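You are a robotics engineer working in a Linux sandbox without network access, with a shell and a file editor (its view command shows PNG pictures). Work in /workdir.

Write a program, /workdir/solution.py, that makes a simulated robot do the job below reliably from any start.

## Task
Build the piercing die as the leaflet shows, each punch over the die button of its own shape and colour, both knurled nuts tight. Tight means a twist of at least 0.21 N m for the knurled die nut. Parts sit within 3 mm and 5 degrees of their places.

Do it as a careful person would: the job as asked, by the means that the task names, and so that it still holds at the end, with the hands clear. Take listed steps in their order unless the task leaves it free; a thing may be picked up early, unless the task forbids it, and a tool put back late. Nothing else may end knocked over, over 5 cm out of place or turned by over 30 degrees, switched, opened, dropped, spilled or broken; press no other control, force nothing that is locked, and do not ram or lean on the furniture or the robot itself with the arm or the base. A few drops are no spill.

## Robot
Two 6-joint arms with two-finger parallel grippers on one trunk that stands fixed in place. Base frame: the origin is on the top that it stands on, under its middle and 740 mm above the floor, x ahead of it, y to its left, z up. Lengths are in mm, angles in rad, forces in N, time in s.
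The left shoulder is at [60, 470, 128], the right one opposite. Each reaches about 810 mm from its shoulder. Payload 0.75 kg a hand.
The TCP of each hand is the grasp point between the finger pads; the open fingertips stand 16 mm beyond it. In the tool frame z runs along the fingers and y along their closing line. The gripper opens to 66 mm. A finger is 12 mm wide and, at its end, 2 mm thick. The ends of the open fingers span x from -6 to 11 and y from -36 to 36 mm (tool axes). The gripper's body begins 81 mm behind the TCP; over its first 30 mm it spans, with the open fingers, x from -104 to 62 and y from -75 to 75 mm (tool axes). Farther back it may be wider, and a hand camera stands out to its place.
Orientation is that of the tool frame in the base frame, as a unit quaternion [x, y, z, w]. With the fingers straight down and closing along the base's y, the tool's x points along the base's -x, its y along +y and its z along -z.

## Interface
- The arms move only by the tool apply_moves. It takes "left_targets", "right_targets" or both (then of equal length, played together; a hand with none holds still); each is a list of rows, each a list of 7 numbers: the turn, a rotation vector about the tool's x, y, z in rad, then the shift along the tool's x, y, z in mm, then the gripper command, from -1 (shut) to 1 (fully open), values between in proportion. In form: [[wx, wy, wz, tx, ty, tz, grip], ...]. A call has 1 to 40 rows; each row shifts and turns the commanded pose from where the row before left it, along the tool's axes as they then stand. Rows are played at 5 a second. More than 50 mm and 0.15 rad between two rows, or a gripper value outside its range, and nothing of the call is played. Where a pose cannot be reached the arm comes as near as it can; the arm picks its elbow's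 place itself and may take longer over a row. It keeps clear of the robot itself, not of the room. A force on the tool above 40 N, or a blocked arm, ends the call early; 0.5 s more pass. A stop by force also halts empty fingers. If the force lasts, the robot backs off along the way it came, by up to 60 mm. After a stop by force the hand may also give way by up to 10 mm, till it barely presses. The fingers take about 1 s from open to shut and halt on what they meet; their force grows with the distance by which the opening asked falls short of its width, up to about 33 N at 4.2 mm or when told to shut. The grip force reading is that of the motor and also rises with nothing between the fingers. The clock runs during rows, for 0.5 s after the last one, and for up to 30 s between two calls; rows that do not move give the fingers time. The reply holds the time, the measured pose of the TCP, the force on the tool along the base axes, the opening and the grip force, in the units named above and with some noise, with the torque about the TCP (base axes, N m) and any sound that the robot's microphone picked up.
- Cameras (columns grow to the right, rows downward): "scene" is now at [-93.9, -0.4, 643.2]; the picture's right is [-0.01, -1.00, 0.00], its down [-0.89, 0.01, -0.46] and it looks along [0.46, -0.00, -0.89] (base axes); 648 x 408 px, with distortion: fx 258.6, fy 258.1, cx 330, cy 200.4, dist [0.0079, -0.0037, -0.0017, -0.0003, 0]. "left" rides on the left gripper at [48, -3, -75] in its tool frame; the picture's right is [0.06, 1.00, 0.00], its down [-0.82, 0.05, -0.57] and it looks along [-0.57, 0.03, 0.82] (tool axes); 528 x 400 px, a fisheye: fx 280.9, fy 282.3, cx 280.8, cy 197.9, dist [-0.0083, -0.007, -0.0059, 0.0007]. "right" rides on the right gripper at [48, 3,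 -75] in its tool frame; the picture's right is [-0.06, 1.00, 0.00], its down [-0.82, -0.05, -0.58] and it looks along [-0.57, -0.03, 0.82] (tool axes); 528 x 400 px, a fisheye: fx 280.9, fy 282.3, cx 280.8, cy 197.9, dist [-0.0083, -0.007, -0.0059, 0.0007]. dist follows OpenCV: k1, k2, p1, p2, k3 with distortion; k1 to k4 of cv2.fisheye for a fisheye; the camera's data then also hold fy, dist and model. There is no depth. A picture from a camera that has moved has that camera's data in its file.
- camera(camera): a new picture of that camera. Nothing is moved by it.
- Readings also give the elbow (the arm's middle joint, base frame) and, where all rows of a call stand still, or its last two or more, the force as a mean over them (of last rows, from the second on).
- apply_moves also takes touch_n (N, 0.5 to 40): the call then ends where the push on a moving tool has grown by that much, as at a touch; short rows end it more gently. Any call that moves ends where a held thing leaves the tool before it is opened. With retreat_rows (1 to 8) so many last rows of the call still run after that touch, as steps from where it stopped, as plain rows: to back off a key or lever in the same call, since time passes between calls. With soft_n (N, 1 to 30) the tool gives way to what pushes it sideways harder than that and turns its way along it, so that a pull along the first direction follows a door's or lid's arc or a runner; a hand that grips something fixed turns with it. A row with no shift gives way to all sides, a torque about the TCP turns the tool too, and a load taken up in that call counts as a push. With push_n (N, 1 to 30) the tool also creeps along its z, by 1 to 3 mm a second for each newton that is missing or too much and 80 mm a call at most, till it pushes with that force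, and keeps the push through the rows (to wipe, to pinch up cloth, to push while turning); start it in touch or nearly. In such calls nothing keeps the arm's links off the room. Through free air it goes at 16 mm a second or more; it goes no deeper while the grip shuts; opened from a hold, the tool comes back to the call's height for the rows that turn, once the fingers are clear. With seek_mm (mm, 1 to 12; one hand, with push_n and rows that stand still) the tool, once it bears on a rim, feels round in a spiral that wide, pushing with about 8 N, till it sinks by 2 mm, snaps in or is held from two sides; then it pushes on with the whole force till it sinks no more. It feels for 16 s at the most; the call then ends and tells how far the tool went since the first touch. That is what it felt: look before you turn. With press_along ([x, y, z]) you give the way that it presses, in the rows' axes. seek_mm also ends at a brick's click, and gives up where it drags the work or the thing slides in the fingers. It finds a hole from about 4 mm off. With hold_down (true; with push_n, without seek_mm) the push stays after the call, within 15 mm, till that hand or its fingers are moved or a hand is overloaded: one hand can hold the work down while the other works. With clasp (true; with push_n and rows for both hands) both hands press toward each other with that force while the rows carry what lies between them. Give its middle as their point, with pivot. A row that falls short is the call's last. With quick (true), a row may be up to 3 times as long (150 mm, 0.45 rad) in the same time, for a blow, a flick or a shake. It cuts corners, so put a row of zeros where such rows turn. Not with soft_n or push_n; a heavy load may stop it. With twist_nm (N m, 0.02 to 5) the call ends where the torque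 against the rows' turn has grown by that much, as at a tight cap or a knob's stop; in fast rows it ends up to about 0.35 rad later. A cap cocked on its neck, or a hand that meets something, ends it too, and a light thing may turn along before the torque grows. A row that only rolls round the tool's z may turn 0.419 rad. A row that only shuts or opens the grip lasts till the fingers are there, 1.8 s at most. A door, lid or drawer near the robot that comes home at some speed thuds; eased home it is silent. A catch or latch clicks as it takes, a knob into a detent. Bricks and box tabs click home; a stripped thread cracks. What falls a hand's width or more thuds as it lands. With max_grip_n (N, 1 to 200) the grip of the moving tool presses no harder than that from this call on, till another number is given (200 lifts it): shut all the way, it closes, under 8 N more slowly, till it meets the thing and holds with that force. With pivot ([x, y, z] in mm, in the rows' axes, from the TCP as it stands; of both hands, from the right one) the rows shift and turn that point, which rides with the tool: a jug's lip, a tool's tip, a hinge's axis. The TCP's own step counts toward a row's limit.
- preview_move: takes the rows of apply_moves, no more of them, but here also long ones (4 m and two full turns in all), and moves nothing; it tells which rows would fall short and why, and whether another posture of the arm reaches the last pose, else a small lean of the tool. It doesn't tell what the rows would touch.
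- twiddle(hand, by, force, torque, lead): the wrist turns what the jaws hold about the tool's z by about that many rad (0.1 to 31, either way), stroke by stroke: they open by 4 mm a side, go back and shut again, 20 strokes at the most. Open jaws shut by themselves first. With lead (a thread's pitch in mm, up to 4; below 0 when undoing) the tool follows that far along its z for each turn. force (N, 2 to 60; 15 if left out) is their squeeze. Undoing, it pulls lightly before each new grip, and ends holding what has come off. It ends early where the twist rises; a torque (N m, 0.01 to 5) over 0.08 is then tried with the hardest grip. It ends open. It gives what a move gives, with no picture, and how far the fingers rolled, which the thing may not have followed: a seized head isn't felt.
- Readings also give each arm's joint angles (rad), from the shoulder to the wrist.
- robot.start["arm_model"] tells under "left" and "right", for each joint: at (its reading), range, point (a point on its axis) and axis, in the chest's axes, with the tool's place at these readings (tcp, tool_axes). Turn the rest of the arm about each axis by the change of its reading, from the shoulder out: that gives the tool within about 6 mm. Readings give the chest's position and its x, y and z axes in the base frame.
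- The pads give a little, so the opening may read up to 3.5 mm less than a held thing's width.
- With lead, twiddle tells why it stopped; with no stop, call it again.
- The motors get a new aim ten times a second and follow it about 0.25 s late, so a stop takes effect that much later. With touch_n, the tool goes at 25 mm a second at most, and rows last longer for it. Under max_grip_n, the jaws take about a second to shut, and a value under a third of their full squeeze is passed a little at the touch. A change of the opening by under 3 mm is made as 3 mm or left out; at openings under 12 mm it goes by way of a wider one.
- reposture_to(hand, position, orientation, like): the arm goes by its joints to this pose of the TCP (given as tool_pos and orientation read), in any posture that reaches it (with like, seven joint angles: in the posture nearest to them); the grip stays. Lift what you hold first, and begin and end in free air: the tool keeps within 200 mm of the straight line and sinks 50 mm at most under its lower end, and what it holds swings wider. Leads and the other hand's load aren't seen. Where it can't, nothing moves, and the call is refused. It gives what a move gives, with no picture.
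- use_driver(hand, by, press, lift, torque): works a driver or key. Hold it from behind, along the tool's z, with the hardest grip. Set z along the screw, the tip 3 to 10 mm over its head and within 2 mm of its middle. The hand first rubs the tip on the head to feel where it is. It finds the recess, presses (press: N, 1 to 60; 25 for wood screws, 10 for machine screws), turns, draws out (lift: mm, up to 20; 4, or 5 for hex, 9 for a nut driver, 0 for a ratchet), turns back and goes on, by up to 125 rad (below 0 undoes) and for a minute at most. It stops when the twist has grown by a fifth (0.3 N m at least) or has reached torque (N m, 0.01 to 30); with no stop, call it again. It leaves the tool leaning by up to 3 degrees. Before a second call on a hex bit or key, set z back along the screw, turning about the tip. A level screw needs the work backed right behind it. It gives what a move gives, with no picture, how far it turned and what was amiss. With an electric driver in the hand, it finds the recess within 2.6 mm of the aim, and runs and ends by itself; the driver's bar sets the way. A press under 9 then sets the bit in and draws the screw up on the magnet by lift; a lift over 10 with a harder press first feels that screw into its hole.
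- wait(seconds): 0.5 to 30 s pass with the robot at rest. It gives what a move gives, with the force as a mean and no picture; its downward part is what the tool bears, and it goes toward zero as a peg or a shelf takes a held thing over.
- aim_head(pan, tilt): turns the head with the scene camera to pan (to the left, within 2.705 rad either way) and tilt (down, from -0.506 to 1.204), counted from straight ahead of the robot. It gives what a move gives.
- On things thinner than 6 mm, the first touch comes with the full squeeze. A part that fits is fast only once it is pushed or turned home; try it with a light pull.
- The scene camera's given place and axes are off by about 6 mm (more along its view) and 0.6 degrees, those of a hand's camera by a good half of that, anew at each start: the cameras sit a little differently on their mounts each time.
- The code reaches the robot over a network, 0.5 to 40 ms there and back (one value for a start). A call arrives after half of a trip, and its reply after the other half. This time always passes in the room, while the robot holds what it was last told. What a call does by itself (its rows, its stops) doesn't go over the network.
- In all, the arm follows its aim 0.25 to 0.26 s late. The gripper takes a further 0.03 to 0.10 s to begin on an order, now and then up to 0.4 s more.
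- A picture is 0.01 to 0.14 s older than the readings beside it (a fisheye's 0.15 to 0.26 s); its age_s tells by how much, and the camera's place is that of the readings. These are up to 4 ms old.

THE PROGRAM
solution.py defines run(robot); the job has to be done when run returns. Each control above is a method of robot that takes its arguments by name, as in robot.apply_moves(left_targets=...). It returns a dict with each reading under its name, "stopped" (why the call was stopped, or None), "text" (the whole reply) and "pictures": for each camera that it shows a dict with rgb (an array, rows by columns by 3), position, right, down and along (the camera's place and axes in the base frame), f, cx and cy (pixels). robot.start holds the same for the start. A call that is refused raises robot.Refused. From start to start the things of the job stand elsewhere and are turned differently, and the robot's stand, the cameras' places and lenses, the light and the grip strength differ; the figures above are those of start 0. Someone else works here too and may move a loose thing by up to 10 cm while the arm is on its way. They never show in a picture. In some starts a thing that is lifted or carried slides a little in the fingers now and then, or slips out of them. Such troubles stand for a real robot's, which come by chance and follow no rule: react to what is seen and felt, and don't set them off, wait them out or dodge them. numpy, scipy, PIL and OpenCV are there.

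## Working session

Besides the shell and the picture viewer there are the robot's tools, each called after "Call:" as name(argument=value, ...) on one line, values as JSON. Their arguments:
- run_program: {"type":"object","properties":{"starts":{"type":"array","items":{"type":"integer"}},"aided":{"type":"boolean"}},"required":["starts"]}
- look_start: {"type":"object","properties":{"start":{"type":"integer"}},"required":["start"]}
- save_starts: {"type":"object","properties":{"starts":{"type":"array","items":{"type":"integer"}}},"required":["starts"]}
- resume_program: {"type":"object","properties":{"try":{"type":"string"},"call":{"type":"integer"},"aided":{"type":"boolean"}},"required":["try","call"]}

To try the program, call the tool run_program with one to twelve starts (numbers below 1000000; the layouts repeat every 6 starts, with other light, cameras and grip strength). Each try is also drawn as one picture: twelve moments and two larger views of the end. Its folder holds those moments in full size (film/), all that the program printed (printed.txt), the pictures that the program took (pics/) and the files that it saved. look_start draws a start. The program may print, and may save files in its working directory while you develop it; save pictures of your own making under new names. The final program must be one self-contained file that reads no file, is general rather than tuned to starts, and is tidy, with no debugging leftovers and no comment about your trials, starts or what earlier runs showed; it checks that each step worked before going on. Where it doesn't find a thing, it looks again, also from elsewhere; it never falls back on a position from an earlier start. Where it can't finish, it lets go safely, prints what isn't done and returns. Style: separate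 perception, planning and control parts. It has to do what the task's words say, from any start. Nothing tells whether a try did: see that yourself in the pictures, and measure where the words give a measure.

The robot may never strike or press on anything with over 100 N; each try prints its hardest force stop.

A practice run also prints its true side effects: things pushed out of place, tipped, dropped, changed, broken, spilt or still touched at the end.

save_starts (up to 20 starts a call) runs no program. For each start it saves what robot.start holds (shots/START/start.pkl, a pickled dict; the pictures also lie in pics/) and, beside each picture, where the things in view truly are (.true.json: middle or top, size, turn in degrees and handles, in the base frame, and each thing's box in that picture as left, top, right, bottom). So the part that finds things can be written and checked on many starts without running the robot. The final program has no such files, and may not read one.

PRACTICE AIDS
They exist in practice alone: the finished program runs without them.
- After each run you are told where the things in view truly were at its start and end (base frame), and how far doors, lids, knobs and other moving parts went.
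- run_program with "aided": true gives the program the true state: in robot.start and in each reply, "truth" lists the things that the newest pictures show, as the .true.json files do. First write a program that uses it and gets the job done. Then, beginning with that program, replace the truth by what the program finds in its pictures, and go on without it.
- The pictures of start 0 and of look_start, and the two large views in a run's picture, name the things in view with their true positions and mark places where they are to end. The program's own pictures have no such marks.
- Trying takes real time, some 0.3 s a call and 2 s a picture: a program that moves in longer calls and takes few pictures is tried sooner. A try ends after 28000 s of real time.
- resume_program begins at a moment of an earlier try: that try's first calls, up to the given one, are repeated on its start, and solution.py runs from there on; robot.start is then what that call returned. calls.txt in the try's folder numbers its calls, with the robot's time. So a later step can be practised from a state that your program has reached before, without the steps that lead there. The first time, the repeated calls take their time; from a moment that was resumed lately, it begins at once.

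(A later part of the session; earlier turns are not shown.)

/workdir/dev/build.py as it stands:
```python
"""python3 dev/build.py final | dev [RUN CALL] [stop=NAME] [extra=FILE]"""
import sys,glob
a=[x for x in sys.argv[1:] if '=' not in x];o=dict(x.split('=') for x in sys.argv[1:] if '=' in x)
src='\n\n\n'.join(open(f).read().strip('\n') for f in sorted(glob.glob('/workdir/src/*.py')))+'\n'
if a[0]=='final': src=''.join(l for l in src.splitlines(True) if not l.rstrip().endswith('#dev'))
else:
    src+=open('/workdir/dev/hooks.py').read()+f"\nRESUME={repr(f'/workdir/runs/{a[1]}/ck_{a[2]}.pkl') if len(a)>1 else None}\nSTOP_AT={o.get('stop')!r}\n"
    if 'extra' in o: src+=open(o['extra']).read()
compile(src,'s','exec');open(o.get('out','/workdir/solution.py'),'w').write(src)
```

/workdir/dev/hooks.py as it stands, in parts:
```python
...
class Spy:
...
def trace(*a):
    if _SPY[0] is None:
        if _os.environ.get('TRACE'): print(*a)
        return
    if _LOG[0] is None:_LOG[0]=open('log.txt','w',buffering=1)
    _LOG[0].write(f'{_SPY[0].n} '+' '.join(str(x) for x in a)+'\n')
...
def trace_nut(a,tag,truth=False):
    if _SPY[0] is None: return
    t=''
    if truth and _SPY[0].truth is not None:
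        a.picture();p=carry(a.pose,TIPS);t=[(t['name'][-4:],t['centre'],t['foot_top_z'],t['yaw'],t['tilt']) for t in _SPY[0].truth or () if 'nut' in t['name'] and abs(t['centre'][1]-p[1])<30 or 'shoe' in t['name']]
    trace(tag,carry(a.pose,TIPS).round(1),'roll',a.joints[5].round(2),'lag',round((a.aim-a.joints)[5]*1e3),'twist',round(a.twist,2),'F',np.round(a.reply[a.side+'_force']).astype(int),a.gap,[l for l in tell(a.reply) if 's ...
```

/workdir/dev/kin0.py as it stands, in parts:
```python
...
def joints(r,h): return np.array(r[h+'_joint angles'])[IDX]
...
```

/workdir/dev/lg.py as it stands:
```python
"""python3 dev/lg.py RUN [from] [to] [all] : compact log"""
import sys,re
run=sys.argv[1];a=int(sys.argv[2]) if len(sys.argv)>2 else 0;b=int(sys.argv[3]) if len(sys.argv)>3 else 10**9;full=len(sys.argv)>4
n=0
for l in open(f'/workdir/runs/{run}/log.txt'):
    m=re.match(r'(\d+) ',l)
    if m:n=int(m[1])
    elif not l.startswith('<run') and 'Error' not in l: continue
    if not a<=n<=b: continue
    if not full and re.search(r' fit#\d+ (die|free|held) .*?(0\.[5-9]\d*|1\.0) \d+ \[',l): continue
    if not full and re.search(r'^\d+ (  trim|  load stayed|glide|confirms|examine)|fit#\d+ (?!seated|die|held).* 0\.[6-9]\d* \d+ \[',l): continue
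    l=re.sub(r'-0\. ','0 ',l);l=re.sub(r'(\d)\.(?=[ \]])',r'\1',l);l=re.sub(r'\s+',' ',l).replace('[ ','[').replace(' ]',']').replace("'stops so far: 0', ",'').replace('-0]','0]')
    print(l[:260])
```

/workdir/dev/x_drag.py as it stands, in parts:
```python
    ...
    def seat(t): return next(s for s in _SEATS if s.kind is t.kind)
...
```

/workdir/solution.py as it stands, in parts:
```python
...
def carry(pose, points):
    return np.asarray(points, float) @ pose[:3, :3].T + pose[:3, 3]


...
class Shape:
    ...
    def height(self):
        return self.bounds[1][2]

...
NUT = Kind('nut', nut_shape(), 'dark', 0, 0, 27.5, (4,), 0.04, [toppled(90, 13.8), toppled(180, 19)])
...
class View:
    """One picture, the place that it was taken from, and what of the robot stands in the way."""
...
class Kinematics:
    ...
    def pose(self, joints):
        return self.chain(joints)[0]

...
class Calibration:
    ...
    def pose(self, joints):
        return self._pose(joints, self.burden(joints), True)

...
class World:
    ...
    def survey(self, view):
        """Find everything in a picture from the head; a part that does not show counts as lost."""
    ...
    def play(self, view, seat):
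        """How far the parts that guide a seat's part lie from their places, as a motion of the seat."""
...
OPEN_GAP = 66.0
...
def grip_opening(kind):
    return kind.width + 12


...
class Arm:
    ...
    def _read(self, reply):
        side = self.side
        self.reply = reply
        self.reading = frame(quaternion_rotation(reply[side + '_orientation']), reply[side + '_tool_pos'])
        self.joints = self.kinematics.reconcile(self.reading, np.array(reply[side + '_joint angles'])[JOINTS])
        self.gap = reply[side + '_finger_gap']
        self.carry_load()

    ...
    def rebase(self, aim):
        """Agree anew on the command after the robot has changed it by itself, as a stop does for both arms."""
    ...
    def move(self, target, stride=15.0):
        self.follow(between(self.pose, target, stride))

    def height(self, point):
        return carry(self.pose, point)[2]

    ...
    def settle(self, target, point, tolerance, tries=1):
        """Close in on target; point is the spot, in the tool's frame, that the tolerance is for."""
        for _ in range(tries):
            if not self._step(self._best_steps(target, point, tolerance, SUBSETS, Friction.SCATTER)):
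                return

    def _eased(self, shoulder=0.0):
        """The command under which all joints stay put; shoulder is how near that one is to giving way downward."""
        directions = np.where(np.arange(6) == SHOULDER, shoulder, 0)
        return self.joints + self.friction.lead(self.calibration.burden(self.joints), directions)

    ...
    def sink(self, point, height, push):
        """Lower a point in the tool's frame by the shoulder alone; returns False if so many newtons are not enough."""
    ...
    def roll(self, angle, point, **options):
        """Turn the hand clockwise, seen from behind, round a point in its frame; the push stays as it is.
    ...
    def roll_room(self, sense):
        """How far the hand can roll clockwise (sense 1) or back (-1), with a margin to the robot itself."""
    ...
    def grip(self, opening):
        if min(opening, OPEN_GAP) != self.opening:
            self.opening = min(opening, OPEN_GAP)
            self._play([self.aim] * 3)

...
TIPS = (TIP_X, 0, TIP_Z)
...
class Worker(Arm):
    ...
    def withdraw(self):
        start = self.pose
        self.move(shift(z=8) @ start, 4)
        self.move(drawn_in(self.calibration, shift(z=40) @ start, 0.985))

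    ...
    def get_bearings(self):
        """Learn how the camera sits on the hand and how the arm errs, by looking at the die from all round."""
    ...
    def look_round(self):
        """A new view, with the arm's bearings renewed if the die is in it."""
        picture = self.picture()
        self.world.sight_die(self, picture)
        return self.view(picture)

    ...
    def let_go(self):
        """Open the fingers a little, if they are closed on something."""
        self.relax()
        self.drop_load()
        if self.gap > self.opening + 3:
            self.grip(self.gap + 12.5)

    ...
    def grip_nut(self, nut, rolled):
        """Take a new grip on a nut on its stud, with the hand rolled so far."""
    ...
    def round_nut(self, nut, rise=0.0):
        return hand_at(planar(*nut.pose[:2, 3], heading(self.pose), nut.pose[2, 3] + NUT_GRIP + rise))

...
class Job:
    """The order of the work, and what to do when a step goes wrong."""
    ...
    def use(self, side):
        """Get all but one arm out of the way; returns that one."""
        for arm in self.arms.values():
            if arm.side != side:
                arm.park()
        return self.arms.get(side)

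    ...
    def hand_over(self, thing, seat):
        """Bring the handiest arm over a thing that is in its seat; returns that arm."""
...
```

```bash
cd /workdir; cat dev/x_retighten.py; grep -n "trace_nut" src/*.py | cut -c1-160; cat > dev/x_probe_nuts.py <<'E'

def run(robot):
    spy=_SPY[0]=Spy(robot)
    try:
        job=Job(spy);w=job.world
        w.survey(View(_pk.load(open(f'/workdir/shots/{START}/start.pkl','rb'))['pictures']['scene']))
        def seat_all():
            for t,s in zip(w.things,_SEATS): t.seat,t.lost,t.pose=s,False,w.die@s.place
        seat_all()
        for side in job.arms:
            job.use(side).get_bearings();seat_all()
        for nut in w.things[-2:]:
            a=job.hand_over(nut,nut.seat)
            nut.pose=w.play(a.look_round(),nut.seat)@w.die@nut.seat.place
            trace('ALL',[(t['name'],t['centre'],t['foot_top_z'],t['yaw'],t['tilt']) for t in spy.truth])
            a.grip(grip_opening(NUT));a.settle(a.round_nut(nut,24),TIPS,(1.2,1.2,4,.02,.02,.03),2);a.move(a.round_nut(nut,2),6)
            first=a.rolled-a.roll_room(-1)
            trace_nut(a,'before',True)
            a.grip_nut(nut,first);a.sink(TIPS,a.height(TIPS)-2,3)
            trace_nut(a,'gripped',True)
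            for k in range(30):
                a.roll(0.03,TIPS);trace_nut(a,'probe',True)
                if a.twist>0.45: break
            a.let_go();a.withdraw()
        job.use(None)
    except Exception: print(_tb.format_exc()[-600:])
E
python3 dev/build.py dev extra=dev/x_probe_nuts.py; echo "START=54" >> solution.py
```

```text
def _run(robot):
    job=Job(robot)
    try:
        job.prepare();job.build()
        nuts=[t for t in job.world.things if t.kind is NUT]
        first=min(nuts,key=lambda t:t.when)
        trace('RECHECK');job.tighten(first)
    except Setback as s:
        print('Giving up',s);job.get_clear()
    job.finish()
_t=Job.tighten
def _tt(self,nut):
    nut.when=_SPY[0].n;_t(self,nut)
Job.tighten=_tt
src/55_skills.py:303:        trace_nut(self, 'caught')  #dev
src/55_skills.py:363:            trace_nut(self, 'wind', self.twist > STIFF_TWIST and len(track) % 4 == 1)  #dev
src/55_skills.py:393:            trace_nut(self, 'turned', True)  #dev
src/55_skills.py:398:            trace_nut(self, 'eased', True)  #dev
```

Call:
resume_program(try="040_start54", call=2368, aided=true)

```text
start 54: the program ran to its end; ended at 2770 s after 0 calls; force stops 4, the hardest at 40 N; side effects: none; picture: runs/042_start54/film.png
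truly, at the start (base frame, mm): die pillar middle [70.0, -305.0, 56.0], turned 90.0 degrees; die pillar middle [70.0, -267.0, 56.0], turned 90.0 degrees; round die button middle [134.0, -205.0, 10.0], turned 123.0 degrees; diamond die button middle [208.0, -89.0, 10.0], turned 66.0 degrees; cross die button middle [173.0, -305.0, 10.0], turned 85.0 degrees; bronze stripper middle [289.0, -172.0, 5.0], turned 91.0 degrees; pillar spring middle [338.0, 41.0, 23.0], turned 91.0 degrees; pillar spring middle [279.0, 132.0, 23.0], turned 81.0 degrees; punch plate middle [198.0, 310.0, 23.0], turned 90.0 degrees; round piercing punch middle [70.0, -185.0, 30.0], turned 90.0 degrees; diamond piercing punch middle [70.0, -143.0, 30.0], turned 90.0 degrees; cross piercing punch middle [70.0, -227.0, 30.0], turned 90.0 degrees; top shoe middle [55.0, 223.0, 17.0], turned 61.0 degrees; knurled die nut middle [268.0, 208.0, 10.0], turned -95.0 degrees; knurled die nut middle [286.0, 266.0, 10.0], turned -121.0 degrees
truly, at the end (base frame, mm): die pillar middle [139.0, -35.0, 55.0], turned 60.0 degrees; die pillar middle [141.0, 135.0, 55.0], turned -60.0 degrees; diamond die button middle [140.0, 50.0, 22.0], turned 180.0 degrees; cross die button middle [140.0, 84.0, 22.0], turned 90.0 degrees; bronze stripper middle [140.0, 50.0, 40.0], turned 90.0 degrees; pillar spring middle [139.0, -35.0, 45.0], turned 43.0 degrees; pillar spring middle [140.0, 135.0, 45.0], turned 63.0 degrees; punch plate middle [140.0, 50.0, 90.0], turned 89.0 degrees; top shoe middle [140.0, 50.0, 105.0], turned 89.0 degrees; knurled die nut middle [139.0, -8.0, 110.0], turned -160.0 degrees; knurled die nut middle [141.0, 108.0, 111.0], turned -145.0 degrees
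recent call last):
  File "solution.py", line 2821, in run
    job=Job(spy);w=job.world
  File "solution.py", line 2509, in __init__
    self.arms = {side: Worker(robot, side) for side in ('left', 'right')}
                       ~~~~~~^^^^^^^^^^^^^
  File "solution.py", line 2110, in __init__
    super().__init__(robot, side)
    ~~~~~~~~~~~~~~~~^^^^^^^^^^^^^
  File "solution.py", line 1809, in __init__
    self.mount = invert(self.command) @ View.stated_pose(robot.start['pictures'][side])
                                                         ~~~~~~~~~~~~~~~~~~~~~~~^^^^^^
KeyError: 'left'
```

```bash
cd /workdir; python3 - <<'E'
s=open('dev/x_probe_nuts.py').read()
s=s.replace("""        job=Job(spy);w=job.world
        w.survey(View(_pk.load(open(f'/workdir/shots/{START}/start.pkl','rb'))['pictures']['scene']))
""","""        spy.start=_pk.load(open(f'/workdir/shots/{START}/start.pkl','rb'))
        job=Job(spy);w=job.world
        for a in job.arms.values(): a._read(robot.start)
        for a in job.arms.values(): a.rebase(a._eased());a.grip(50);a.grip(OPEN_GAP)
        w.survey(View(spy.start['pictures']['scene']))
""")
open('dev/x_probe_nuts.py','w').write(s)
E
python3 dev/build.py dev extra=dev/x_probe_nuts.py; echo "START=54" >> solution.py
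```

```text
(no output)
```

Call:
resume_program(try="040_start54", call=2368, aided=true)

```text
start 54: the program ran to its end; ended at 2986 s after 173 calls; force stops 2, the hardest at 40 N; side effects: none; picture: runs/043_start54/film.png
truly, at the start (base frame, mm): die pillar middle [70.0, -305.0, 56.0], turned 90.0 degrees; die pillar middle [70.0, -267.0, 56.0], turned 90.0 degrees; round die button middle [134.0, -205.0, 10.0], turned 123.0 degrees; diamond die button middle [208.0, -89.0, 10.0], turned 66.0 degrees; cross die button middle [173.0, -305.0, 10.0], turned 85.0 degrees; bronze stripper middle [289.0, -172.0, 5.0], turned 91.0 degrees; pillar spring middle [338.0, 41.0, 23.0], turned 91.0 degrees; pillar spring middle [279.0, 132.0, 23.0], turned 81.0 degrees; punch plate middle [198.0, 310.0, 23.0], turned 90.0 degrees; round piercing punch middle [70.0, -185.0, 30.0], turned 90.0 degrees; diamond piercing punch middle [70.0, -143.0, 30.0], turned 90.0 degrees; cross piercing punch middle [70.0, -227.0, 30.0], turned 90.0 degrees; top shoe middle [55.0, 223.0, 17.0], turned 61.0 degrees; knurled die nut middle [268.0, 208.0, 10.0], turned -95.0 degrees; knurled die nut middle [286.0, 266.0, 10.0], turned -121.0 degrees
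truly, at the end (base frame, mm): die pillar middle [140.0, -35.0, 55.0], turned 60.0 degrees; die pillar middle [140.0, 135.0, 55.0], turned -60.0 degrees; bronze stripper middle [140.0, 50.0, 40.0], turned 90.0 degrees; pillar spring middle [139.0, -35.0, 45.0], turned 43.0 degrees; pillar spring middle [140.0, 135.0, 45.0], turned 63.0 degrees; punch plate middle [140.0, 49.0, 90.0], turned 89.0 degrees; top shoe middle [140.0, 50.0, 105.0], turned 90.0 degrees; knurled die nut middle [139.0, -9.0, 110.0], turned -160.0 degrees; knurled die nut middle [140.0, 107.0, 111.0], turned -144.0 degrees
```

```bash
cd /workdir; cp /tmp/solution_040.py solution.py; grep -E "ALL|before|gripped|probe|lost aim" runs/043_start54/log.txt | sed -E "s/\('shoe'.*//; s/ +/ /g" | cut -c1-420; grep -n -E "^(22[5-9][0-9]|23[0-9][0-9]) " runs/040_start54/calls.txt | awk '{print $1,$4}' | sed 's/.*://' | awk '{ if ($2!=p) printf "%s:%s ", $1,$2; p=$2}'
```

```text
63 lost aim ['stops so far: 5, the hardest at 40 N', 'stopped in row 6 (right hand): the force on the tool passed its limit at 40 N (the readings are from after the stop); the commanded pose is now the measured one']
66 lost aim ['stops so far: 6, the hardest at 40 N', 'stopped in row 10 (right hand): the force on the tool passed its limit at 40 N (the readings are from after the stop); the commanded pose is now the measured one']
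76 ALL [('die pillar', [139.0, -35.0, 55.0], [4.0, 105.0], 60.0, 1), ('die pillar', [141.0, 135.0, 55.0], [4.0, 105.0], -60.0, 0), ('bronze stripper', [140.0, 50.0, 40.0], [35.0, 45.0], 90.0, 0), ('pillar spring', [139.0, -35.0, 45.0], [22.0, 67.0], 43.0, 0), ('pillar spring', [140.0, 135.0, 45.0], [22.0, 67.0], 63.0, 0), ('punch plate', [140.0, 50.0, 90.0], [67.0, 113.0], 89.0, 0), ('top shoe', [140.0, 50.0, 105.0],
82 before [134.4 111.5 113.8] roll 0.04 lag 2 twist 0.03 F [ 0 -2 6] 39.5 [
94 gripped [134.7 111.4 113.3] roll 2.59 lag -1 twist -0.0 F [-1 5 4] 26.9 [
96 probe [135.1 111.5 113.2] roll 2.59 lag -22 twist 0.31 F [-2 5 4] 26.9 [
98 probe [135.3 111.5 112.9] roll 2.55 lag -19 twist 0.3 F [-2 7 4] 26.9 [
100 probe [135.4 111.7 112.8] roll 2.53 lag -28 twist 0.29 F [-1 5 3] 26.9 [
102 probe [135.4 111.8 112.8] roll 2.5 lag -23 twist 0.27 F [-1 5 4] 26.9 [
104 probe [135.4 111.9 112.6] roll 2.45 lag -11 twist 0.19 F [-1 7 4] 26.9 [
106 probe [135.4 112.1 112.6] roll 2.43 lag -15 twist 0.24 F [-2 7 1] 26.9 [
108 probe [135.4 112. 112.6] roll 2.4 lag -13 twist 0.12 F [ 2 -2 6] 26.9 [
110 probe [135.5 112.2 112.5] roll 2.37 lag -14 twist 0.18 F [-1 8 1] 26.9 [
112 probe [135.6 112. 112.4] roll 2.34 lag -16 twist 0.14 F [-2 12 0] 26.9 [
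114 probe [135.6 111.9 112.4] roll 2.31 lag -13 twist 0.13 F [0 2 4] 26.6 [
116 probe [135.9 111.7 112.2] roll 2.27 lag -8 twist 0.09 F [0 3 5] 26.6 [
118 probe [136. 111.9 112.2] roll 2.25 lag -17 twist 0.17 F [-2 8 0] 26.6 [
120 probe [136.2 112.1 112.2] roll 2.22 lag -15 twist 0.25 F [1 0 4] 26.6 [
122 probe [136.2 112. 112.2] roll 2.2 lag -28 twist 0.35 F [2 0 4] 26.2 [
124 probe [136.5 112.2 112.2] roll 2.17 lag -30 twist 0.46 F [ 2 -2 8] 26.2 [
133 ALL [('die pillar', [139.0, -35.0, 55.0], [4.0, 105.0], 60.0, 1), ('die pillar', [140.0, 135.0, 55.0], [4.0, 105.0], -60.0, 0), ('bronze stripper', [140.0, 50.0, 40.0], [35.0, 45.0], 90.0, 0), ('pillar spring', [139.0, -35.0, 45.0], [22.0, 67.0], 43.0, 0), ('pillar spring', [140.0, 135.0, 45.0], [22.0, 67.0], 63.0, 0), ('punch plate', [140.0, 50.0, 90.0], [67.0, 113.0], 89.0, 0), ('top shoe', [140.0, 50.0, 105.0]
139 before [133. -6.1 115.5] roll 0.07 lag -7 twist -0.05 F [1 6 6] 38.8 [
152 gripped [132.6 -5.3 112.1] roll -2.47 lag -2 twist -0.04 F [ -3 -12 1] 26.9 [
154 probe [132.7 -5.4 112.1] roll -2.45 lag 14 twist 0.11 F [ -3 -14 0] 26.6 [
156 probe [132.6 -5.5 112.1] roll -2.42 lag 11 twist 0.17 F [ -2 -11 0] 26.6 [
158 probe [132.5 -5.5 112.1] roll -2.39 lag 15 twist 0.22 F [ -2 -12 0] 26.6 [
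160 probe [132.6 -5.6 112.1] roll -2.37 lag 22 twist 0.31 F [ -2 -11 0] 26.6 [
162 probe [132.6 -5.7 112.1] roll -2.34 lag 22 twist 0.34 F [-1 -5 2] 26.6 [
164 probe [132.5 -5.8 112.1] roll -2.32 lag 31 twist 0.45 F [-2 -7 2] 26.6 [
166 probe [132.5 -5.9 112.1] roll -2.3 lag 35 twist 0.48 F [ -3 -13 0] 26.6 [
2250:apply_moves 2366:camera 2367:preview_move 2368:apply_moves 
```

```bash
cd /workdir; grep -E "before|gripped|probe" runs/043_start54/log.txt | sed -E "s/ +/ /g; s/\.0\b//g" | cut -c1-220; grep ALL runs/043_start54/log.txt | sed -E "s/.*'top shoe'/top shoe/"
```

```text
82 before [134.4 111.5 113.8] roll 0.04 lag 2 twist 0.03 F [ 0 -2 6] 39.5 [('shoe', [140, 50, 105], [89, 122], 89, 0), (' nut', [141, 108, 111], [101, 120], -145, 0)]
94 gripped [134.7 111.4 113.3] roll 2.59 lag -1 twist -0 F [-1 5 4] 26.9 [('shoe', [139, 50, 106], [89, 122], 89, 0), (' nut', [140, 108, 111], [101, 120], -144, 0)]
96 probe [135.1 111.5 113.2] roll 2.59 lag -22 twist 0.31 F [-2 5 4] 26.9 [('shoe', [140, 50, 105], [89, 122], 89, 0), (' nut', [140, 108, 111], [101, 120], -144, 0)]
98 probe [135.3 111.5 112.9] roll 2.55 lag -19 twist 0.3 F [-2 7 4] 26.9 [('shoe', [140, 50, 105], [89, 122], 89, 0), (' nut', [140, 108, 110], [101, 120], -144, 0)]
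100 probe [135.4 111.7 112.8] roll 2.53 lag -28 twist 0.29 F [-1 5 3] 26.9 [('shoe', [140, 50, 105], [89, 122], 89, 0), (' nut', [140, 108, 110], [101, 120], -145, 0)]
102 probe [135.4 111.8 112.8] roll 2.5 lag -23 twist 0.27 F [-1 5 4] 26.9 [('shoe', [140, 50, 105], [89, 122], 89, 0), (' nut', [140, 108, 110], [101, 120], -145, 0)]
104 probe [135.4 111.9 112.6] roll 2.45 lag -11 twist 0.19 F [-1 7 4] 26.9 [('shoe', [140, 50, 105], [89, 122], 89, 0), (' nut', [140, 108, 110], [101, 120], -145, 0)]
106 probe [135.4 112.1 112.6] roll 2.43 lag -15 twist 0.24 F [-2 7 1] 26.9 [('shoe', [140, 50, 105], [89, 122], 89, 0), (' nut', [140, 108, 110], [101, 120], -145, 0)]
108 probe [135.4 112. 112.6] roll 2.4 lag -13 twist 0.12 F [ 2 -2 6] 26.9 [('shoe', [140, 50, 105], [89, 122], 89, 0), (' nut', [140, 108, 111], [101, 120], -145, 0)]
110 probe [135.5 112.2 112.5] roll 2.37 lag -14 twist 0.18 F [-1 8 1] 26.9 [('shoe', [140, 50, 105], [89, 122], 89, 0), (' nut', [140, 108, 110], [101, 120], -145, 0)]
112 probe [135.6 112. 112.4] roll 2.34 lag -16 twist 0.14 F [-2 12 0] 26.9 [('shoe', [140, 50, 105], [89, 122], 89, 0), (' nut', [140, 108, 110], [101, 120], -145, 0)]
114 probe [135.6 111.9 112.4] roll 2.31 lag -13 twist 0.13 F [0 2 4] 26.6 [('shoe', [140, 50, 105], [89, 122], 89, 0), (' nut', [140, 108, 111], [101, 120], -145, 0)]
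116 probe [135.9 111.7 112.2] roll 2.27 lag -8 twist 0.09 F [0 3 5] 26.6 [('shoe', [140, 50, 105], [89, 122], 89, 0), (' nut', [140, 108, 111], [101, 120], -145, 0)]
118 probe [136. 111.9 112.2] roll 2.25 lag -17 twist 0.17 F [-2 8 0] 26.6 [('shoe', [140, 50, 105], [89, 122], 89, 0), (' nut', [140, 108, 111], [101, 120], -145, 0)]
120 probe [136.2 112.1 112.2] roll 2.22 lag -15 twist 0.25 F [1 0 4] 26.6 [('shoe', [140, 50, 105], [89, 122], 89, 0), (' nut', [140, 108, 111], [101, 120], -145, 0)]
122 probe [136.2 112. 112.2] roll 2.2 lag -28 twist 0.35 F [2 0 4] 26.2 [('shoe', [140, 50, 105], [89, 122], 89, 0), (' nut', [140, 108, 111], [101, 120], -145, 0)]
124 probe [136.5 112.2 112.2] roll 2.17 lag -30 twist 0.46 F [ 2 -2 8] 26.2 [('shoe', [140, 50, 105], [89, 122], 89, 0), (' nut', [140, 108, 110], [101, 120], -145, 0)]
139 before [133. -6.1 115.5] roll 0.07 lag -7 twist -0.05 F [1 6 6] 38.8 [('shoe', [140, 50, 105], [89, 122], 89, 0), (' nut', [139, -8, 110], [101, 120], -160, 0)]
152 gripped [132.6 -5.3 112.1] roll -2.47 lag -2 twist -0.04 F [ -3 -12 1] 26.9 [('shoe', [140, 50, 105], [89, 122], 90, 0), (' nut', [139, -9, 110], [101, 120], -160, 0)]
154 probe [132.7 -5.4 112.1] roll -2.45 lag 14 twist 0.11 F [ -3 -14 0] 26.6 [('shoe', [140, 50, 105], [89, 122], 90, 0), (' nut', [139, -9, 110], [101, 120], -160, 0)]
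156 probe [132.6 -5.5 112.1] roll -2.42 lag 11 twist 0.17 F [ -2 -11 0] 26.6 [('shoe', [140, 50, 105], [89, 122], 90, 0), (' nut', [139, -9, 110], [101, 120], -160, 0)]
158 probe [132.5 -5.5 112.1] roll -2.39 lag 15 twist 0.22 F [ -2 -12 0] 26.6 [('shoe', [140, 50, 105], [89, 122], 90, 0), (' nut', [139, -9, 110], [101, 120], -160, 0)]
160 probe [132.6 -5.6 112.1] roll -2.37 lag 22 twist 0.31 F [ -2 -11 0] 26.6 [('shoe', [140, 50, 105], [89, 122], 90, 0), (' nut', [139, -9, 110], [101, 120], -160, 0)]
162 probe [132.6 -5.7 112.1] roll -2.34 lag 22 twist 0.34 F [-1 -5 2] 26.6 [('shoe', [140, 50, 105], [89, 122], 90, 0), (' nut', [139, -9, 110], [101, 120], -160, 0)]
164 probe [132.5 -5.8 112.1] roll -2.32 lag 31 twist 0.45 F [-2 -7 2] 26.6 [('shoe', [140, 50, 105], [89, 122], 90, 0), (' nut', [139, -9, 110], [101, 120], -160, 0)]
166 probe [132.5 -5.9 112.1] roll -2.3 lag 35 twist 0.48 F [ -3 -13 0] 26.6 [('shoe', [140, 50, 105], [89, 122], 90, 0), (' nut', [139, -9, 110], [101, 120], -160, 0)]
top shoe, [140.0, 50.0, 105.0], [89.0, 122.0], 89.0, 0), ('knurled die nut', [139.0, -8.0, 110.0], [101.0, 120.0], -160.0, 0), ('knurled die nut', [141.0, 108.0, 111.0], [101.0, 120.0], -145.0, 0), ('leaflet', [-174.0, -18.0, 133.0], [0.0, 265.0], 88.0, 0)]
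top shoe, [140.0, 50.0, 105.0], [89.0, 122.0], 89.0, 0), ('knurled die nut', [139.0, -8.0, 110.0], [101.0, 120.0], -160.0, 0), ('knurled die nut', [140.0, 108.0, 111.0], [101.0, 120.0], -145.0, 0), ('leaflet', [-174.0, -18.0, 133.0], [0.0, 265.0], 88.0, 0)]
```

```bash
cd /workdir; python3 dev/build.py dev extra=dev/x_probe_nuts.py; echo "START=59" >> solution.py; grep -n reposture runs/040_start53/calls.txt | awk '{printf "%s(%s) ", $1,$2}' | sed 's/[0-9]*://g'; echo; grep -n reposture runs/040_start54/calls.txt | awk '{printf "%s(%s) ", $1,$2}' | sed 's/[0-9]*://g'; echo; tail -1 runs/040_start53/calls.txt
```

```text
776(873.5) 777(874.2) 2174(2504.9) 2175(2505.7) 2184(2515.6) 2185(2516.3) 2187(2518.3) 2188(2519.0) 2190(2521.0) 2191(2521.7) 
358(433.1) 359(433.9) 1883(2201.1) 1884(2201.8) 1889(2207.4) 1890(2208.2) 
2926 3335.1 s apply_moves
```

Call:
resume_program(try="040_start59", call=2193, aided=true)

```text
start 59: the program ran to its end; ended at 2661 s after 87 calls; force stops 4, the hardest at 50 N; side effects: pd nut is still touched; picture: runs/044_start59/film.png
truly, at the start (base frame, mm): die pillar middle [230.0, 305.0, 56.0], turned -90.0 degrees; die pillar middle [230.0, 267.0, 56.0], turned -90.0 degrees; round die button middle [130.0, 223.0, 10.0], turned -88.0 degrees; diamond die button middle [165.0, 109.0, 10.0], turned -118.0 degrees; cross die button middle [172.0, 165.0, 10.0], turned -122.0 degrees; bronze stripper middle [34.0, 195.0, 5.0], turned -76.0 degrees; pillar spring middle [77.0, 63.0, 23.0], turned -88.0 degrees; pillar spring middle [44.0, -78.0, 23.0], turned -71.0 degrees; punch plate middle [147.0, -305.0, 23.0], turned -75.0 degrees; round piercing punch middle [230.0, 185.0, 30.0], turned -90.0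 degrees; diamond piercing punch middle [230.0, 143.0, 30.0], turned -90.0 degrees; cross piercing punch middle [230.0, 227.0, 30.0], turned -90.0 degrees; top shoe middle [270.0, -261.0, 17.0], turned -104.0 degrees; knurled die nut middle [24.0, -179.0, 10.0], turned 85.0 degrees; knurled die nut middle [29.0, -316.0, 10.0], turned 109.0 degrees; leaflet middle [472.0, -13.0, 133.0], turned -85.0 degrees
truly, at the end (base frame, mm): die pillar middle [159.0, -135.0, 55.0], turned -120.0 degrees; die pillar middle [159.0, 34.0, 55.0], turned -82.0 degrees; bronze stripper middle [160.0, -50.0, 40.0], turned -90.0 degrees; pillar spring middle [160.0, 35.0, 45.0], turned -163.0 degrees; pillar spring middle [159.0, -135.0, 45.0], turned -71.0 degrees; punch plate middle [158.0, -51.0, 90.0], turned -90.0 degrees; top shoe middle [158.0, -51.0, 106.0], turned -91.0 degrees; knurled die nut middle [158.0, 7.0, 111.0], turned -35.0 degrees; knurled die nut middle [158.0, -109.0, 111.0], turned -124.0 degrees; leaflet middle [472.0, -13.0, 133.0], turned -85.0 degrees
^^^^^^^^^^^^^^^^^^^^^
  File "solution.py", line 1913, in _drive
    self._drive([joints for ends in zip(rest, rest[1:]) for joints in np.linspace(*ends, 4)[1:]], restarts - 1)
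    ~~~~~~~~~~~^^^^^^^^^^^^^^^^^^^^^^^^^^^^^^^^^^^^^^^^^^^^^^^^^^^^^^^^^^^^^^^^^^^^^^^^^^^^^^^^^^^^^^^^^^^^^^^^
  File "solution.py", line 1915, in _drive
    raise Setback(f'the {self.side} arm was stopped: {stop}')
<run_path>.Setback: the left arm was stopped: stopped in row 6 (left hand): the force on the tool passed its limit at 40 N (the readings are from after the stop); the commanded pose is now the measured one
```

View /workdir/runs/040_start53/film.png

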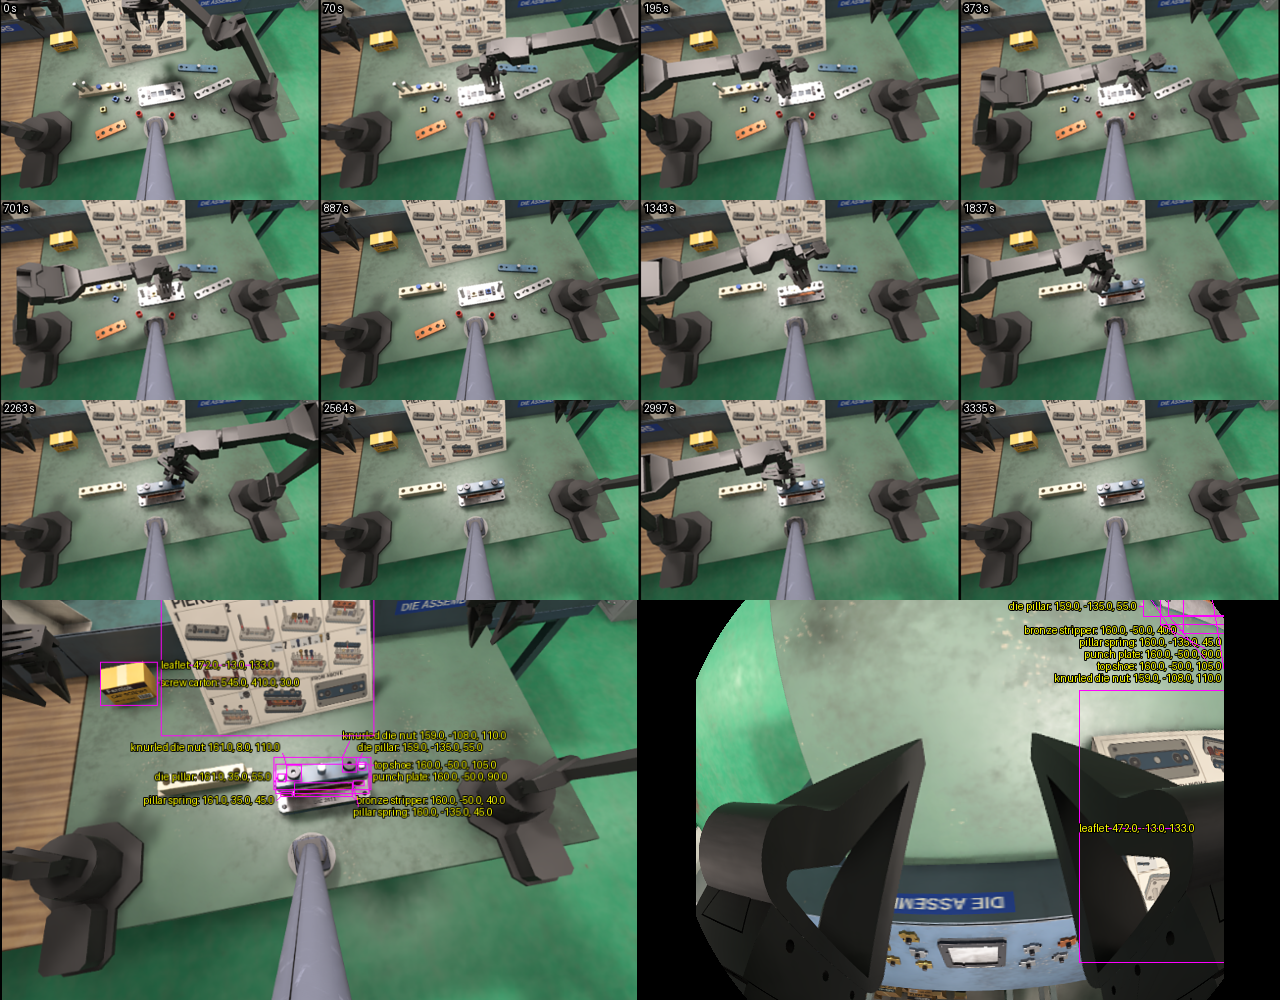

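```bash
cd /workdir; cp /tmp/solution_040.py solution.py; python3 dev/lg.py 044_start59 55 90 all | grep -v ALL | cut -c1-250; ls runs/044_start59/pics | tail -4; ls runs/040_start53/pics | awk -F_ '$1>2150 && $1<2230' | grep png
```

```text
55 fit#10 die 0.86 263 [-0.1 0.7 0 -0.1 -0.1 -0.1] 
58 fit#11 die 0.93 114 [0 -0.6 0 0 0 -0.1] 
61 fit#12 die 0.94 220 [0.1 0.2 -0.1 0.2 0 -0.2] 
64 fit#13 die 0.91 182 [0.2 -0.1 -0.2 0 0 0] 
64 pins [66.06 53.46] 
69 fit#14 die 0.67 302 [-0.1 0.5 -1.1 -0.2 -0.1 0] 
69 fit#15 guide punch plate 0.38 17 [0 0.5 0 0 0 0] 
75 before [161.6 9 115.8] roll -0.17 lag -2 twist -0.05 F [2 -5 8] 39.0 [('shoe', [160.0, -50.0, 105.0], [89.0, 122.0], -91.0, 0), (' nut', [161.0, 8.0, 111.0], [101.0, 120.0], -36.0, 0)] 
79 lost aim ['stops so far: 2, the hardest at 48 N', 'stopped in row 2 (left hand): the force on the tool passed its limit at 48 N (the readings are from after the stop); the commanded pose is now the measured one'] 
80 rebase ['stops so far: 2, the hardest at 48 N'] [-11.4 -5.7 12.2 -0.7 -2.8 -0.2] 
81 rebase ['stops so far: 2, the hardest at 48 N'] [-2 0.5 7.1 0.4 1.5 -0.2] 
82 lost aim ['stops so far: 3, the hardest at 50 N', 'stopped in row 4 (left hand): the force on the tool passed its limit at 50 N (the readings are from after the stop); the commanded pose is now the measured one'] 
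83 rebase ['stops so far: 3, the hardest at 50 N'] [-11.5 -5.6 12 -0.8 -2.6 -0.2] 
84 rebase ['stops so far: 3, the hardest at 50 N'] [-2 0.3 7.1 0.4 1.6 -0.2] 
85 lost aim ['stops so far: 4, the hardest at 50 N', 'stopped in row 6 (left hand): the force on the tool passed its limit at 40 N (the readings are from after the stop); the commanded pose is now the measured one'] 
86 rebase ['stops so far: 4, the hardest at 50 N'] [-11.2 -5.5 12.1 -0.8 -2.6 -0.1] 
87 rebase ['stops so far: 4, the hardest at 50 N'] [-2.1 0.3 7.1 0.3 1.6 -0.2] 
2338_left.json
2338_left.png
2345_left.json
2345_left.png
```

View /workdir/runs/044_start59/film.png

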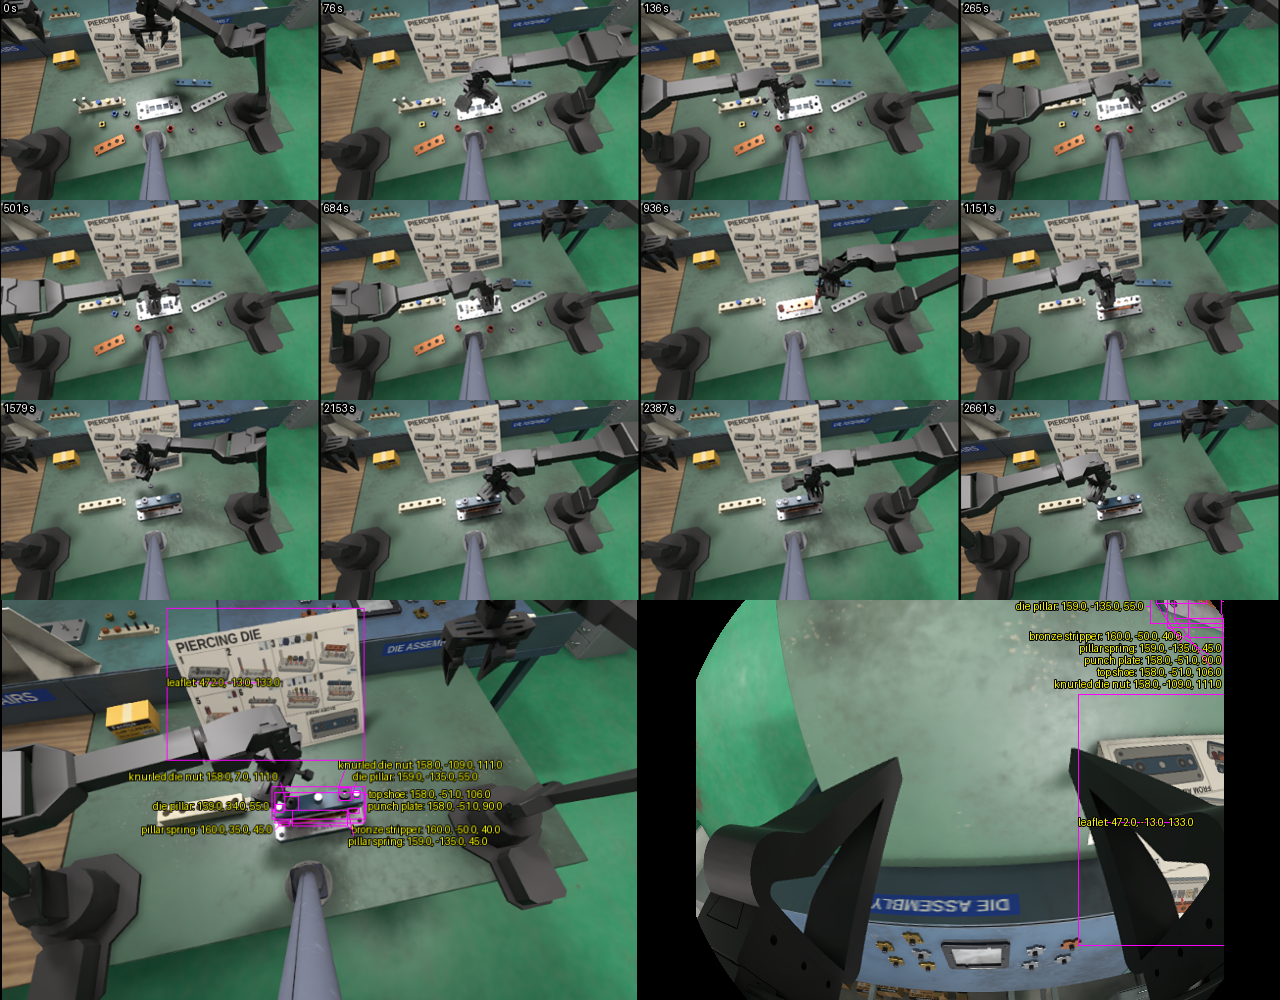

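```bash
cd /workdir; grep -v "ALL\|fit#" runs/044_start59/log.txt | cut -c1-260 | head -60; tail -16 runs/044_start59/calls.txt; sed -n 2160,2200p runs/040_start53/calls.txt | tr '\n' ';'; echo; sed -n 1870,1900p runs/040_start54/calls.txt | tr '\n' ';'; grep -n "class Friction" -A62 solution.py; grep -n "def stretch" -A8 solution.py
```

```text
1 rebase [] [ 1.   1.1  0.1 -0.2 -0.  -0.1]
4 rebase [] [ 1.2 -0.4  1.1  0.1  0.3 -0. ]
31 lost aim ['stops so far: 1, the hardest at 40 N', 'stopped in row 16 (left hand): the force on the tool passed its limit at 40 N (the readings are from after the stop); the commanded pose is now the measured one']
32 rebase ['stops so far: 1, the hardest at 40 N'] [ 0.7  0.8 18.7 -0.1  2.  -0.3]
33 rebase ['stops so far: 1, the hardest at 40 N'] [ 0.3  0.5  5.9  0.2  1.1 -0.1]
35 pins [32.92 22.41]
64 pins [66.06 53.46]
75 before [161.6   9.  115.8] roll -0.17 lag -2 twist -0.05 F [ 2 -5  8] 39.0  [('shoe', [160.0, -50.0, 105.0], [89.0, 122.0], -91.0, 0), (' nut', [161.0, 8.0, 111.0], [101.0, 120.0], -36.0, 0)]
79 lost aim ['stops so far: 2, the hardest at 48 N', 'stopped in row 2 (left hand): the force on the tool passed its limit at 48 N (the readings are from after the stop); the commanded pose is now the measured one']
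80 rebase ['stops so far: 2, the hardest at 48 N'] [-11.4  -5.7  12.2  -0.7  -2.8  -0.2]
81 rebase ['stops so far: 2, the hardest at 48 N'] [-2.   0.5  7.1  0.4  1.5 -0.2]
82 lost aim ['stops so far: 3, the hardest at 50 N', 'stopped in row 4 (left hand): the force on the tool passed its limit at 50 N (the readings are from after the stop); the commanded pose is now the measured one']
83 rebase ['stops so far: 3, the hardest at 50 N'] [-11.5  -5.6  12.   -0.8  -2.6  -0.2]
84 rebase ['stops so far: 3, the hardest at 50 N'] [-2.   0.3  7.1  0.4  1.6 -0.2]
85 lost aim ['stops so far: 4, the hardest at 50 N', 'stopped in row 6 (left hand): the force on the tool passed its limit at 40 N (the readings are from after the stop); the commanded pose is now the measured one']
86 rebase ['stops so far: 4, the hardest at 50 N'] [-11.2  -5.5  12.1  -0.8  -2.6  -0.1]
87 rebase ['stops so far: 4, the hardest at 50 N'] [-2.1  0.3  7.1  0.3  1.6 -0.2]
2265 2644.0 s apply_moves
2266 2646.3 s apply_moves
2267 2646.3 s preview_move
2268 2646.3 s camera
2269 2647.1 s apply_moves
2270 2651.8 s apply_moves
2271 2652.7 s apply_moves
2272 2653.8 s apply_moves
2273 2654.6 s reposture_to
2274 2655.3 s reposture_to
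2275 2656.5 s apply_moves
2276 2657.2 s reposture_to
2277 2658.0 s reposture_to
2278 2659.6 s apply_moves
2279 2660.3 s reposture_to
2280 2661.0 s reposture_to
2160 2490.8 s apply_moves;2161 2491.7 s apply_moves;2162 2492.6 s apply_moves;2163 2493.3 s apply_moves;2164 2494.8 s apply_moves;2165 2496.0 s apply_moves;2166 2496.9 s apply_moves;2167 2497.8 s apply_moves;2168 2498.5 s apply_moves;2169 2499.6 s apply_moves;2170 2500.6 s apply_moves;2171 2501.7 s apply_moves;2172 2502.4 s apply_moves;2173 2504.2 s apply_moves;2174 2504.9 s reposture_to;2175 2505.7 s reposture_to;2176 2506.4 s apply_moves;2177 2507.3 s apply_moves;2178 2508.2 s apply_moves;2179 2510.8 s apply_moves;2180 2511.7 s apply_moves;2181 2512.6 s apply_moves;2182 2513.6 s apply_moves;2183 2514.8 s apply_moves;2184 2515.6 s reposture_to;2185 2516.3 s reposture_to;2186 2517.5 s apply_moves;2187 2518.3 s reposture_to;2188 2519.0 s reposture_to;2189 2520.2 s apply_moves;2190 2521.0 s reposture_to;2191 2521.7 s reposture_to;2192 2522.4 s apply_moves;2193 2524.3 s apply_moves;2194 2526.5 s apply_moves;2195 2526.7 s preview_move;2196 2533.0 s apply_moves;2197 2533.0 s camera;2198 2534.8 s apply_moves;2199 2535.7 s apply_moves;2200 2536.6 s apply_moves;
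1870 2184.5 s apply_moves;1871 2185.4 s apply_moves;1872 2186.3 s apply_moves;1873 2187.1 s apply_moves;1874 2188.0 s apply_moves;1875 2188.9 s apply_moves;1876 2190.0 s apply_moves;1877 2190.8 s apply_moves;1878 2192.3 s apply_moves;1879 2197.6 s apply_moves;1880 2198.5 s apply_moves;1881 2199.5 s apply_moves;1882 2200.3 s apply_moves;1883 2201.1 s reposture_to;1884 2201.8 s reposture_to;1885 2203.3 s apply_moves;1886 2204.3 s apply_moves;1887 2205.2 s apply_moves;1888 2206.2 s apply_moves;1889 2207.4 s reposture_to;1890 2208.2 s reposture_to;1891 2209.5 s apply_moves;1892 2211.2 s apply_moves;1893 2211.9 s apply_moves;1894 2213.9 s apply_moves;1895 2215.8 s apply_moves;1896 2215.8 s preview_move;1897 2224.4 s apply_moves;1898 2227.9 s apply_moves;1899 2227.9 s camera;1900 2230.6 s apply_moves;1125:class Friction:
1126-    """By how much each joint's command has to lead it.
1127-
1128-    The lead is a sag plus a band on the side of travel; both grow with the joint's load.
1129-    Columns: sag, sag per N m, band, band per N m.
1130-    """
1131-
1132-    USUAL_LOAD = np.array([0, 6.3, 3.7, 0, 0, 0])
1133-    GUESS = np.array([[-2, 0, 2.8, 0], [-15, -6.5, 18, 3.5], [-3, -7, 7, 1],
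1134-                      [10, 0, 3.5, 0], [-1, -10, 4, 0], [-4, 0, 3.5, 0]]) * 1e-3
1135-    DOUBT = np.array([[2, 0, 1, 0], [8, 2, 4, 1.2], [5, 3, 2, 1],
1136-                      [6, 8, 1.5, 0], [5, 8, 1.5, 0], [4, 0, 1.5, 0]]) * 1e-3
1137-    SCATTER = np.array([1.4, 2.0, 2.2, 2.0, 2.0, 2.2]) * 1e-3
1138-
1139-    def __init__(self):
1140-        self.values = self.GUESS.copy()
1141-        self.covariance = np.array([np.diag(row ** 2) for row in self.DOUBT])
1142-
1143-    def state(self):
1144-        return self.values.copy(), self.covariance.copy()
1145-
1146-    def restore(self, state):
1147-        self.values, self.covariance = state
1148-
1149-    def _terms(self, burden, directions):
1150-        load = burden - self.USUAL_LOAD
1151-        return np.c_[np.ones(6), load, directions, directions * load]
1152-
1153-    def lead(self, burden, directions):
1154-        return (self._terms(burden, directions) * self.values).sum(1)
1155-
1156-    def learn(self, burden, directions, lead, stuck):
1157-        """Take in the lead at which each driven joint came to rest; a stuck one needs more than that."""
1158-        terms = self._terms(burden, directions)
1159-        surprises = lead - self.lead(burden, directions)
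1160-        for k in np.flatnonzero(directions):
1161-            if stuck[k] and surprises[k] * directions[k] < 0:
1162-                continue
1163-            covariance = self.covariance[k] + np.diag(np.array([0.55, 0, 0.25, 0]) * self.SCATTER[k]) ** 2
1164-            gain = covariance @ terms[k] / (terms[k] @ covariance @ terms[k] + self.SCATTER[k] ** 2)
1165-            self.values[k] += gain * (surprises[k] + stuck[k] * directions[k] * 0.001)
1166-            self.covariance[k] = covariance - np.outer(gain, terms[k] @ covariance)
1167-        self.values[:, 2] = np.clip(self.values[:, 2], 0.4 * self.GUESS[:, 2], 2 * self.GUESS[:, 2])
1168-
1169-
1170-# ==================================================== what is known of the table
1171-
1172-STOCK = [seat.kind for seats in STEPS for seat in seats]
1173-RACKED = [PILLAR, PILLAR, *PUNCHES.values()]
1174-POOR_FIT, GOOD_FIT, SURE_FIT = 0.35, 0.45, 0.5
1175-
1176-
1177-def kept_level(old, new, point):
1178-    """The old pose, slid and turned on its support until a point of the thing is in line with the new pose's."""
1179-    start, end = carry(old, point), carry(new, point)
1180-    return planar(*end[:2], heading(new @ invert(old))) @ shift(*-start[:2]) @ old
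1181-
1182-
1183-class Thing:
1184-    """A part, and what is known of its place.  A lost one keeps the pose where it was last known to be."""
1185-
1186-    def __init__(self, kind, pose, lost=False):
1187-        self.kind, self.pose, self.lost = kind, pose, lost
1010:    def stretch(self, target):
1011-        """The share of its full length that the arm needs to put the tool at target."""
1012-        return np.linalg.norm(carry(target, self.wrist) - self.shoulder) / self.span
1013-
1014-    def seed(self, target):
1015-        """An elbow-up posture with the hand hanging down near target."""
1016-        out = carry(target, self.wrist) - self.shoulder
1017-        swing = np.arctan2(out[1], out[0])
1018-        return np.array([self.sense * swing, 0.1, 1.5, 0.0, 1.55, self.sense * wrap(swing - heading(target))])
```

```bash
cd /workdir; python3 - <<'E'
s=open('dev/x_probe_nuts.py').read()
s=s.replace("            a.grip_nut(nut,first);","""            trace('nut at',nut.pose[:3,3],'first',first,'joints',a.joints.round(3))
            a.let_go();trace_nut(a,'relaxed',True);trace('joints',(a.joints*1e3).round(),'aim',(a.aim*1e3).round())
            a.roll(first-a.rolled,TIPS);trace_nut(a,'rolled',True);trace('joints',(a.joints*1e3).round(),'aim',(a.aim*1e3).round())
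            spy.camera(camera='scene')
            if np.linalg.norm((carry(a.pose,TIPS)-nut.pose[:3,3])[:2])>5:
                a.withdraw();break
            a.grip_nut(nut,first);""")
open('dev/x_probe_roll.py','w').write(s)
E
python3 dev/build.py dev extra=dev/x_probe_roll.py; echo "START=59" >> solution.py
```

```text
(no output)
```

Call:
resume_program(try="040_start59", call=2193, aided=true)

```text
start 59: the program ran to its end; ended at 2597 s after 42 calls; force stops 3, the hardest at 40 N; side effects: none; picture: runs/045_start59/film.png
truly, at the start (base frame, mm): die pillar middle [230.0, 305.0, 56.0], turned -90.0 degrees; die pillar middle [230.0, 267.0, 56.0], turned -90.0 degrees; round die button middle [130.0, 223.0, 10.0], turned -88.0 degrees; diamond die button middle [165.0, 109.0, 10.0], turned -118.0 degrees; cross die button middle [172.0, 165.0, 10.0], turned -122.0 degrees; bronze stripper middle [34.0, 195.0, 5.0], turned -76.0 degrees; pillar spring middle [77.0, 63.0, 23.0], turned -88.0 degrees; pillar spring middle [44.0, -78.0, 23.0], turned -71.0 degrees; punch plate middle [147.0, -305.0, 23.0], turned -75.0 degrees; round piercing punch middle [230.0, 185.0, 30.0], turned -90.0 degrees; diamond piercing punch middle [230.0, 143.0, 30.0], turned -90.0 degrees; cross piercing punch middle [230.0, 227.0, 30.0], turned -90.0 degrees; top shoe middle [270.0, -261.0, 17.0], turned -104.0 degrees; knurled die nut middle [24.0, -179.0, 10.0], turned 85.0 degrees; knurled die nut middle [29.0, -316.0, 10.0], turned 109.0 degrees; leaflet middle [472.0, -13.0, 133.0], turned -85.0 degrees
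truly, at the end (base frame, mm): die pillar middle [159.0, -135.0, 55.0], turned -121.0 degrees; die pillar middle [161.0, 35.0, 55.0], turned -82.0 degrees; bronze stripper middle [160.0, -50.0, 40.0], turned -90.0 degrees; pillar spring middle [161.0, 35.0, 45.0], turned -164.0 degrees; pillar spring middle [159.0, -135.0, 45.0], turned -71.0 degrees; punch plate middle [160.0, -50.0, 90.0], turned -91.0 degrees; top shoe middle [160.0, -50.0, 105.0], turned -91.0 degrees; knurled die nut middle [161.0, 8.0, 111.0], turned -36.0 degrees; knurled die nut middle [159.0, -108.0, 110.0], turned -125.0 degrees; leaflet middle [472.0, -13.0, 133.0], turned -85.0 degrees
^^^^^^^^^^^^^^^^^^^^^
  File "solution.py", line 1913, in _drive
    self._drive([joints for ends in zip(rest, rest[1:]) for joints in np.linspace(*ends, 4)[1:]], restarts - 1)
    ~~~~~~~~~~~^^^^^^^^^^^^^^^^^^^^^^^^^^^^^^^^^^^^^^^^^^^^^^^^^^^^^^^^^^^^^^^^^^^^^^^^^^^^^^^^^^^^^^^^^^^^^^^^
  File "solution.py", line 1915, in _drive
    raise Setback(f'the {self.side} arm was stopped: {stop}')
<run_path>.Setback: the left arm was stopped: stopped in row 5 (left hand): the force on the tool passed its limit at 40 N (the readings are from after the stop); the commanded pose is now the measured one
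```

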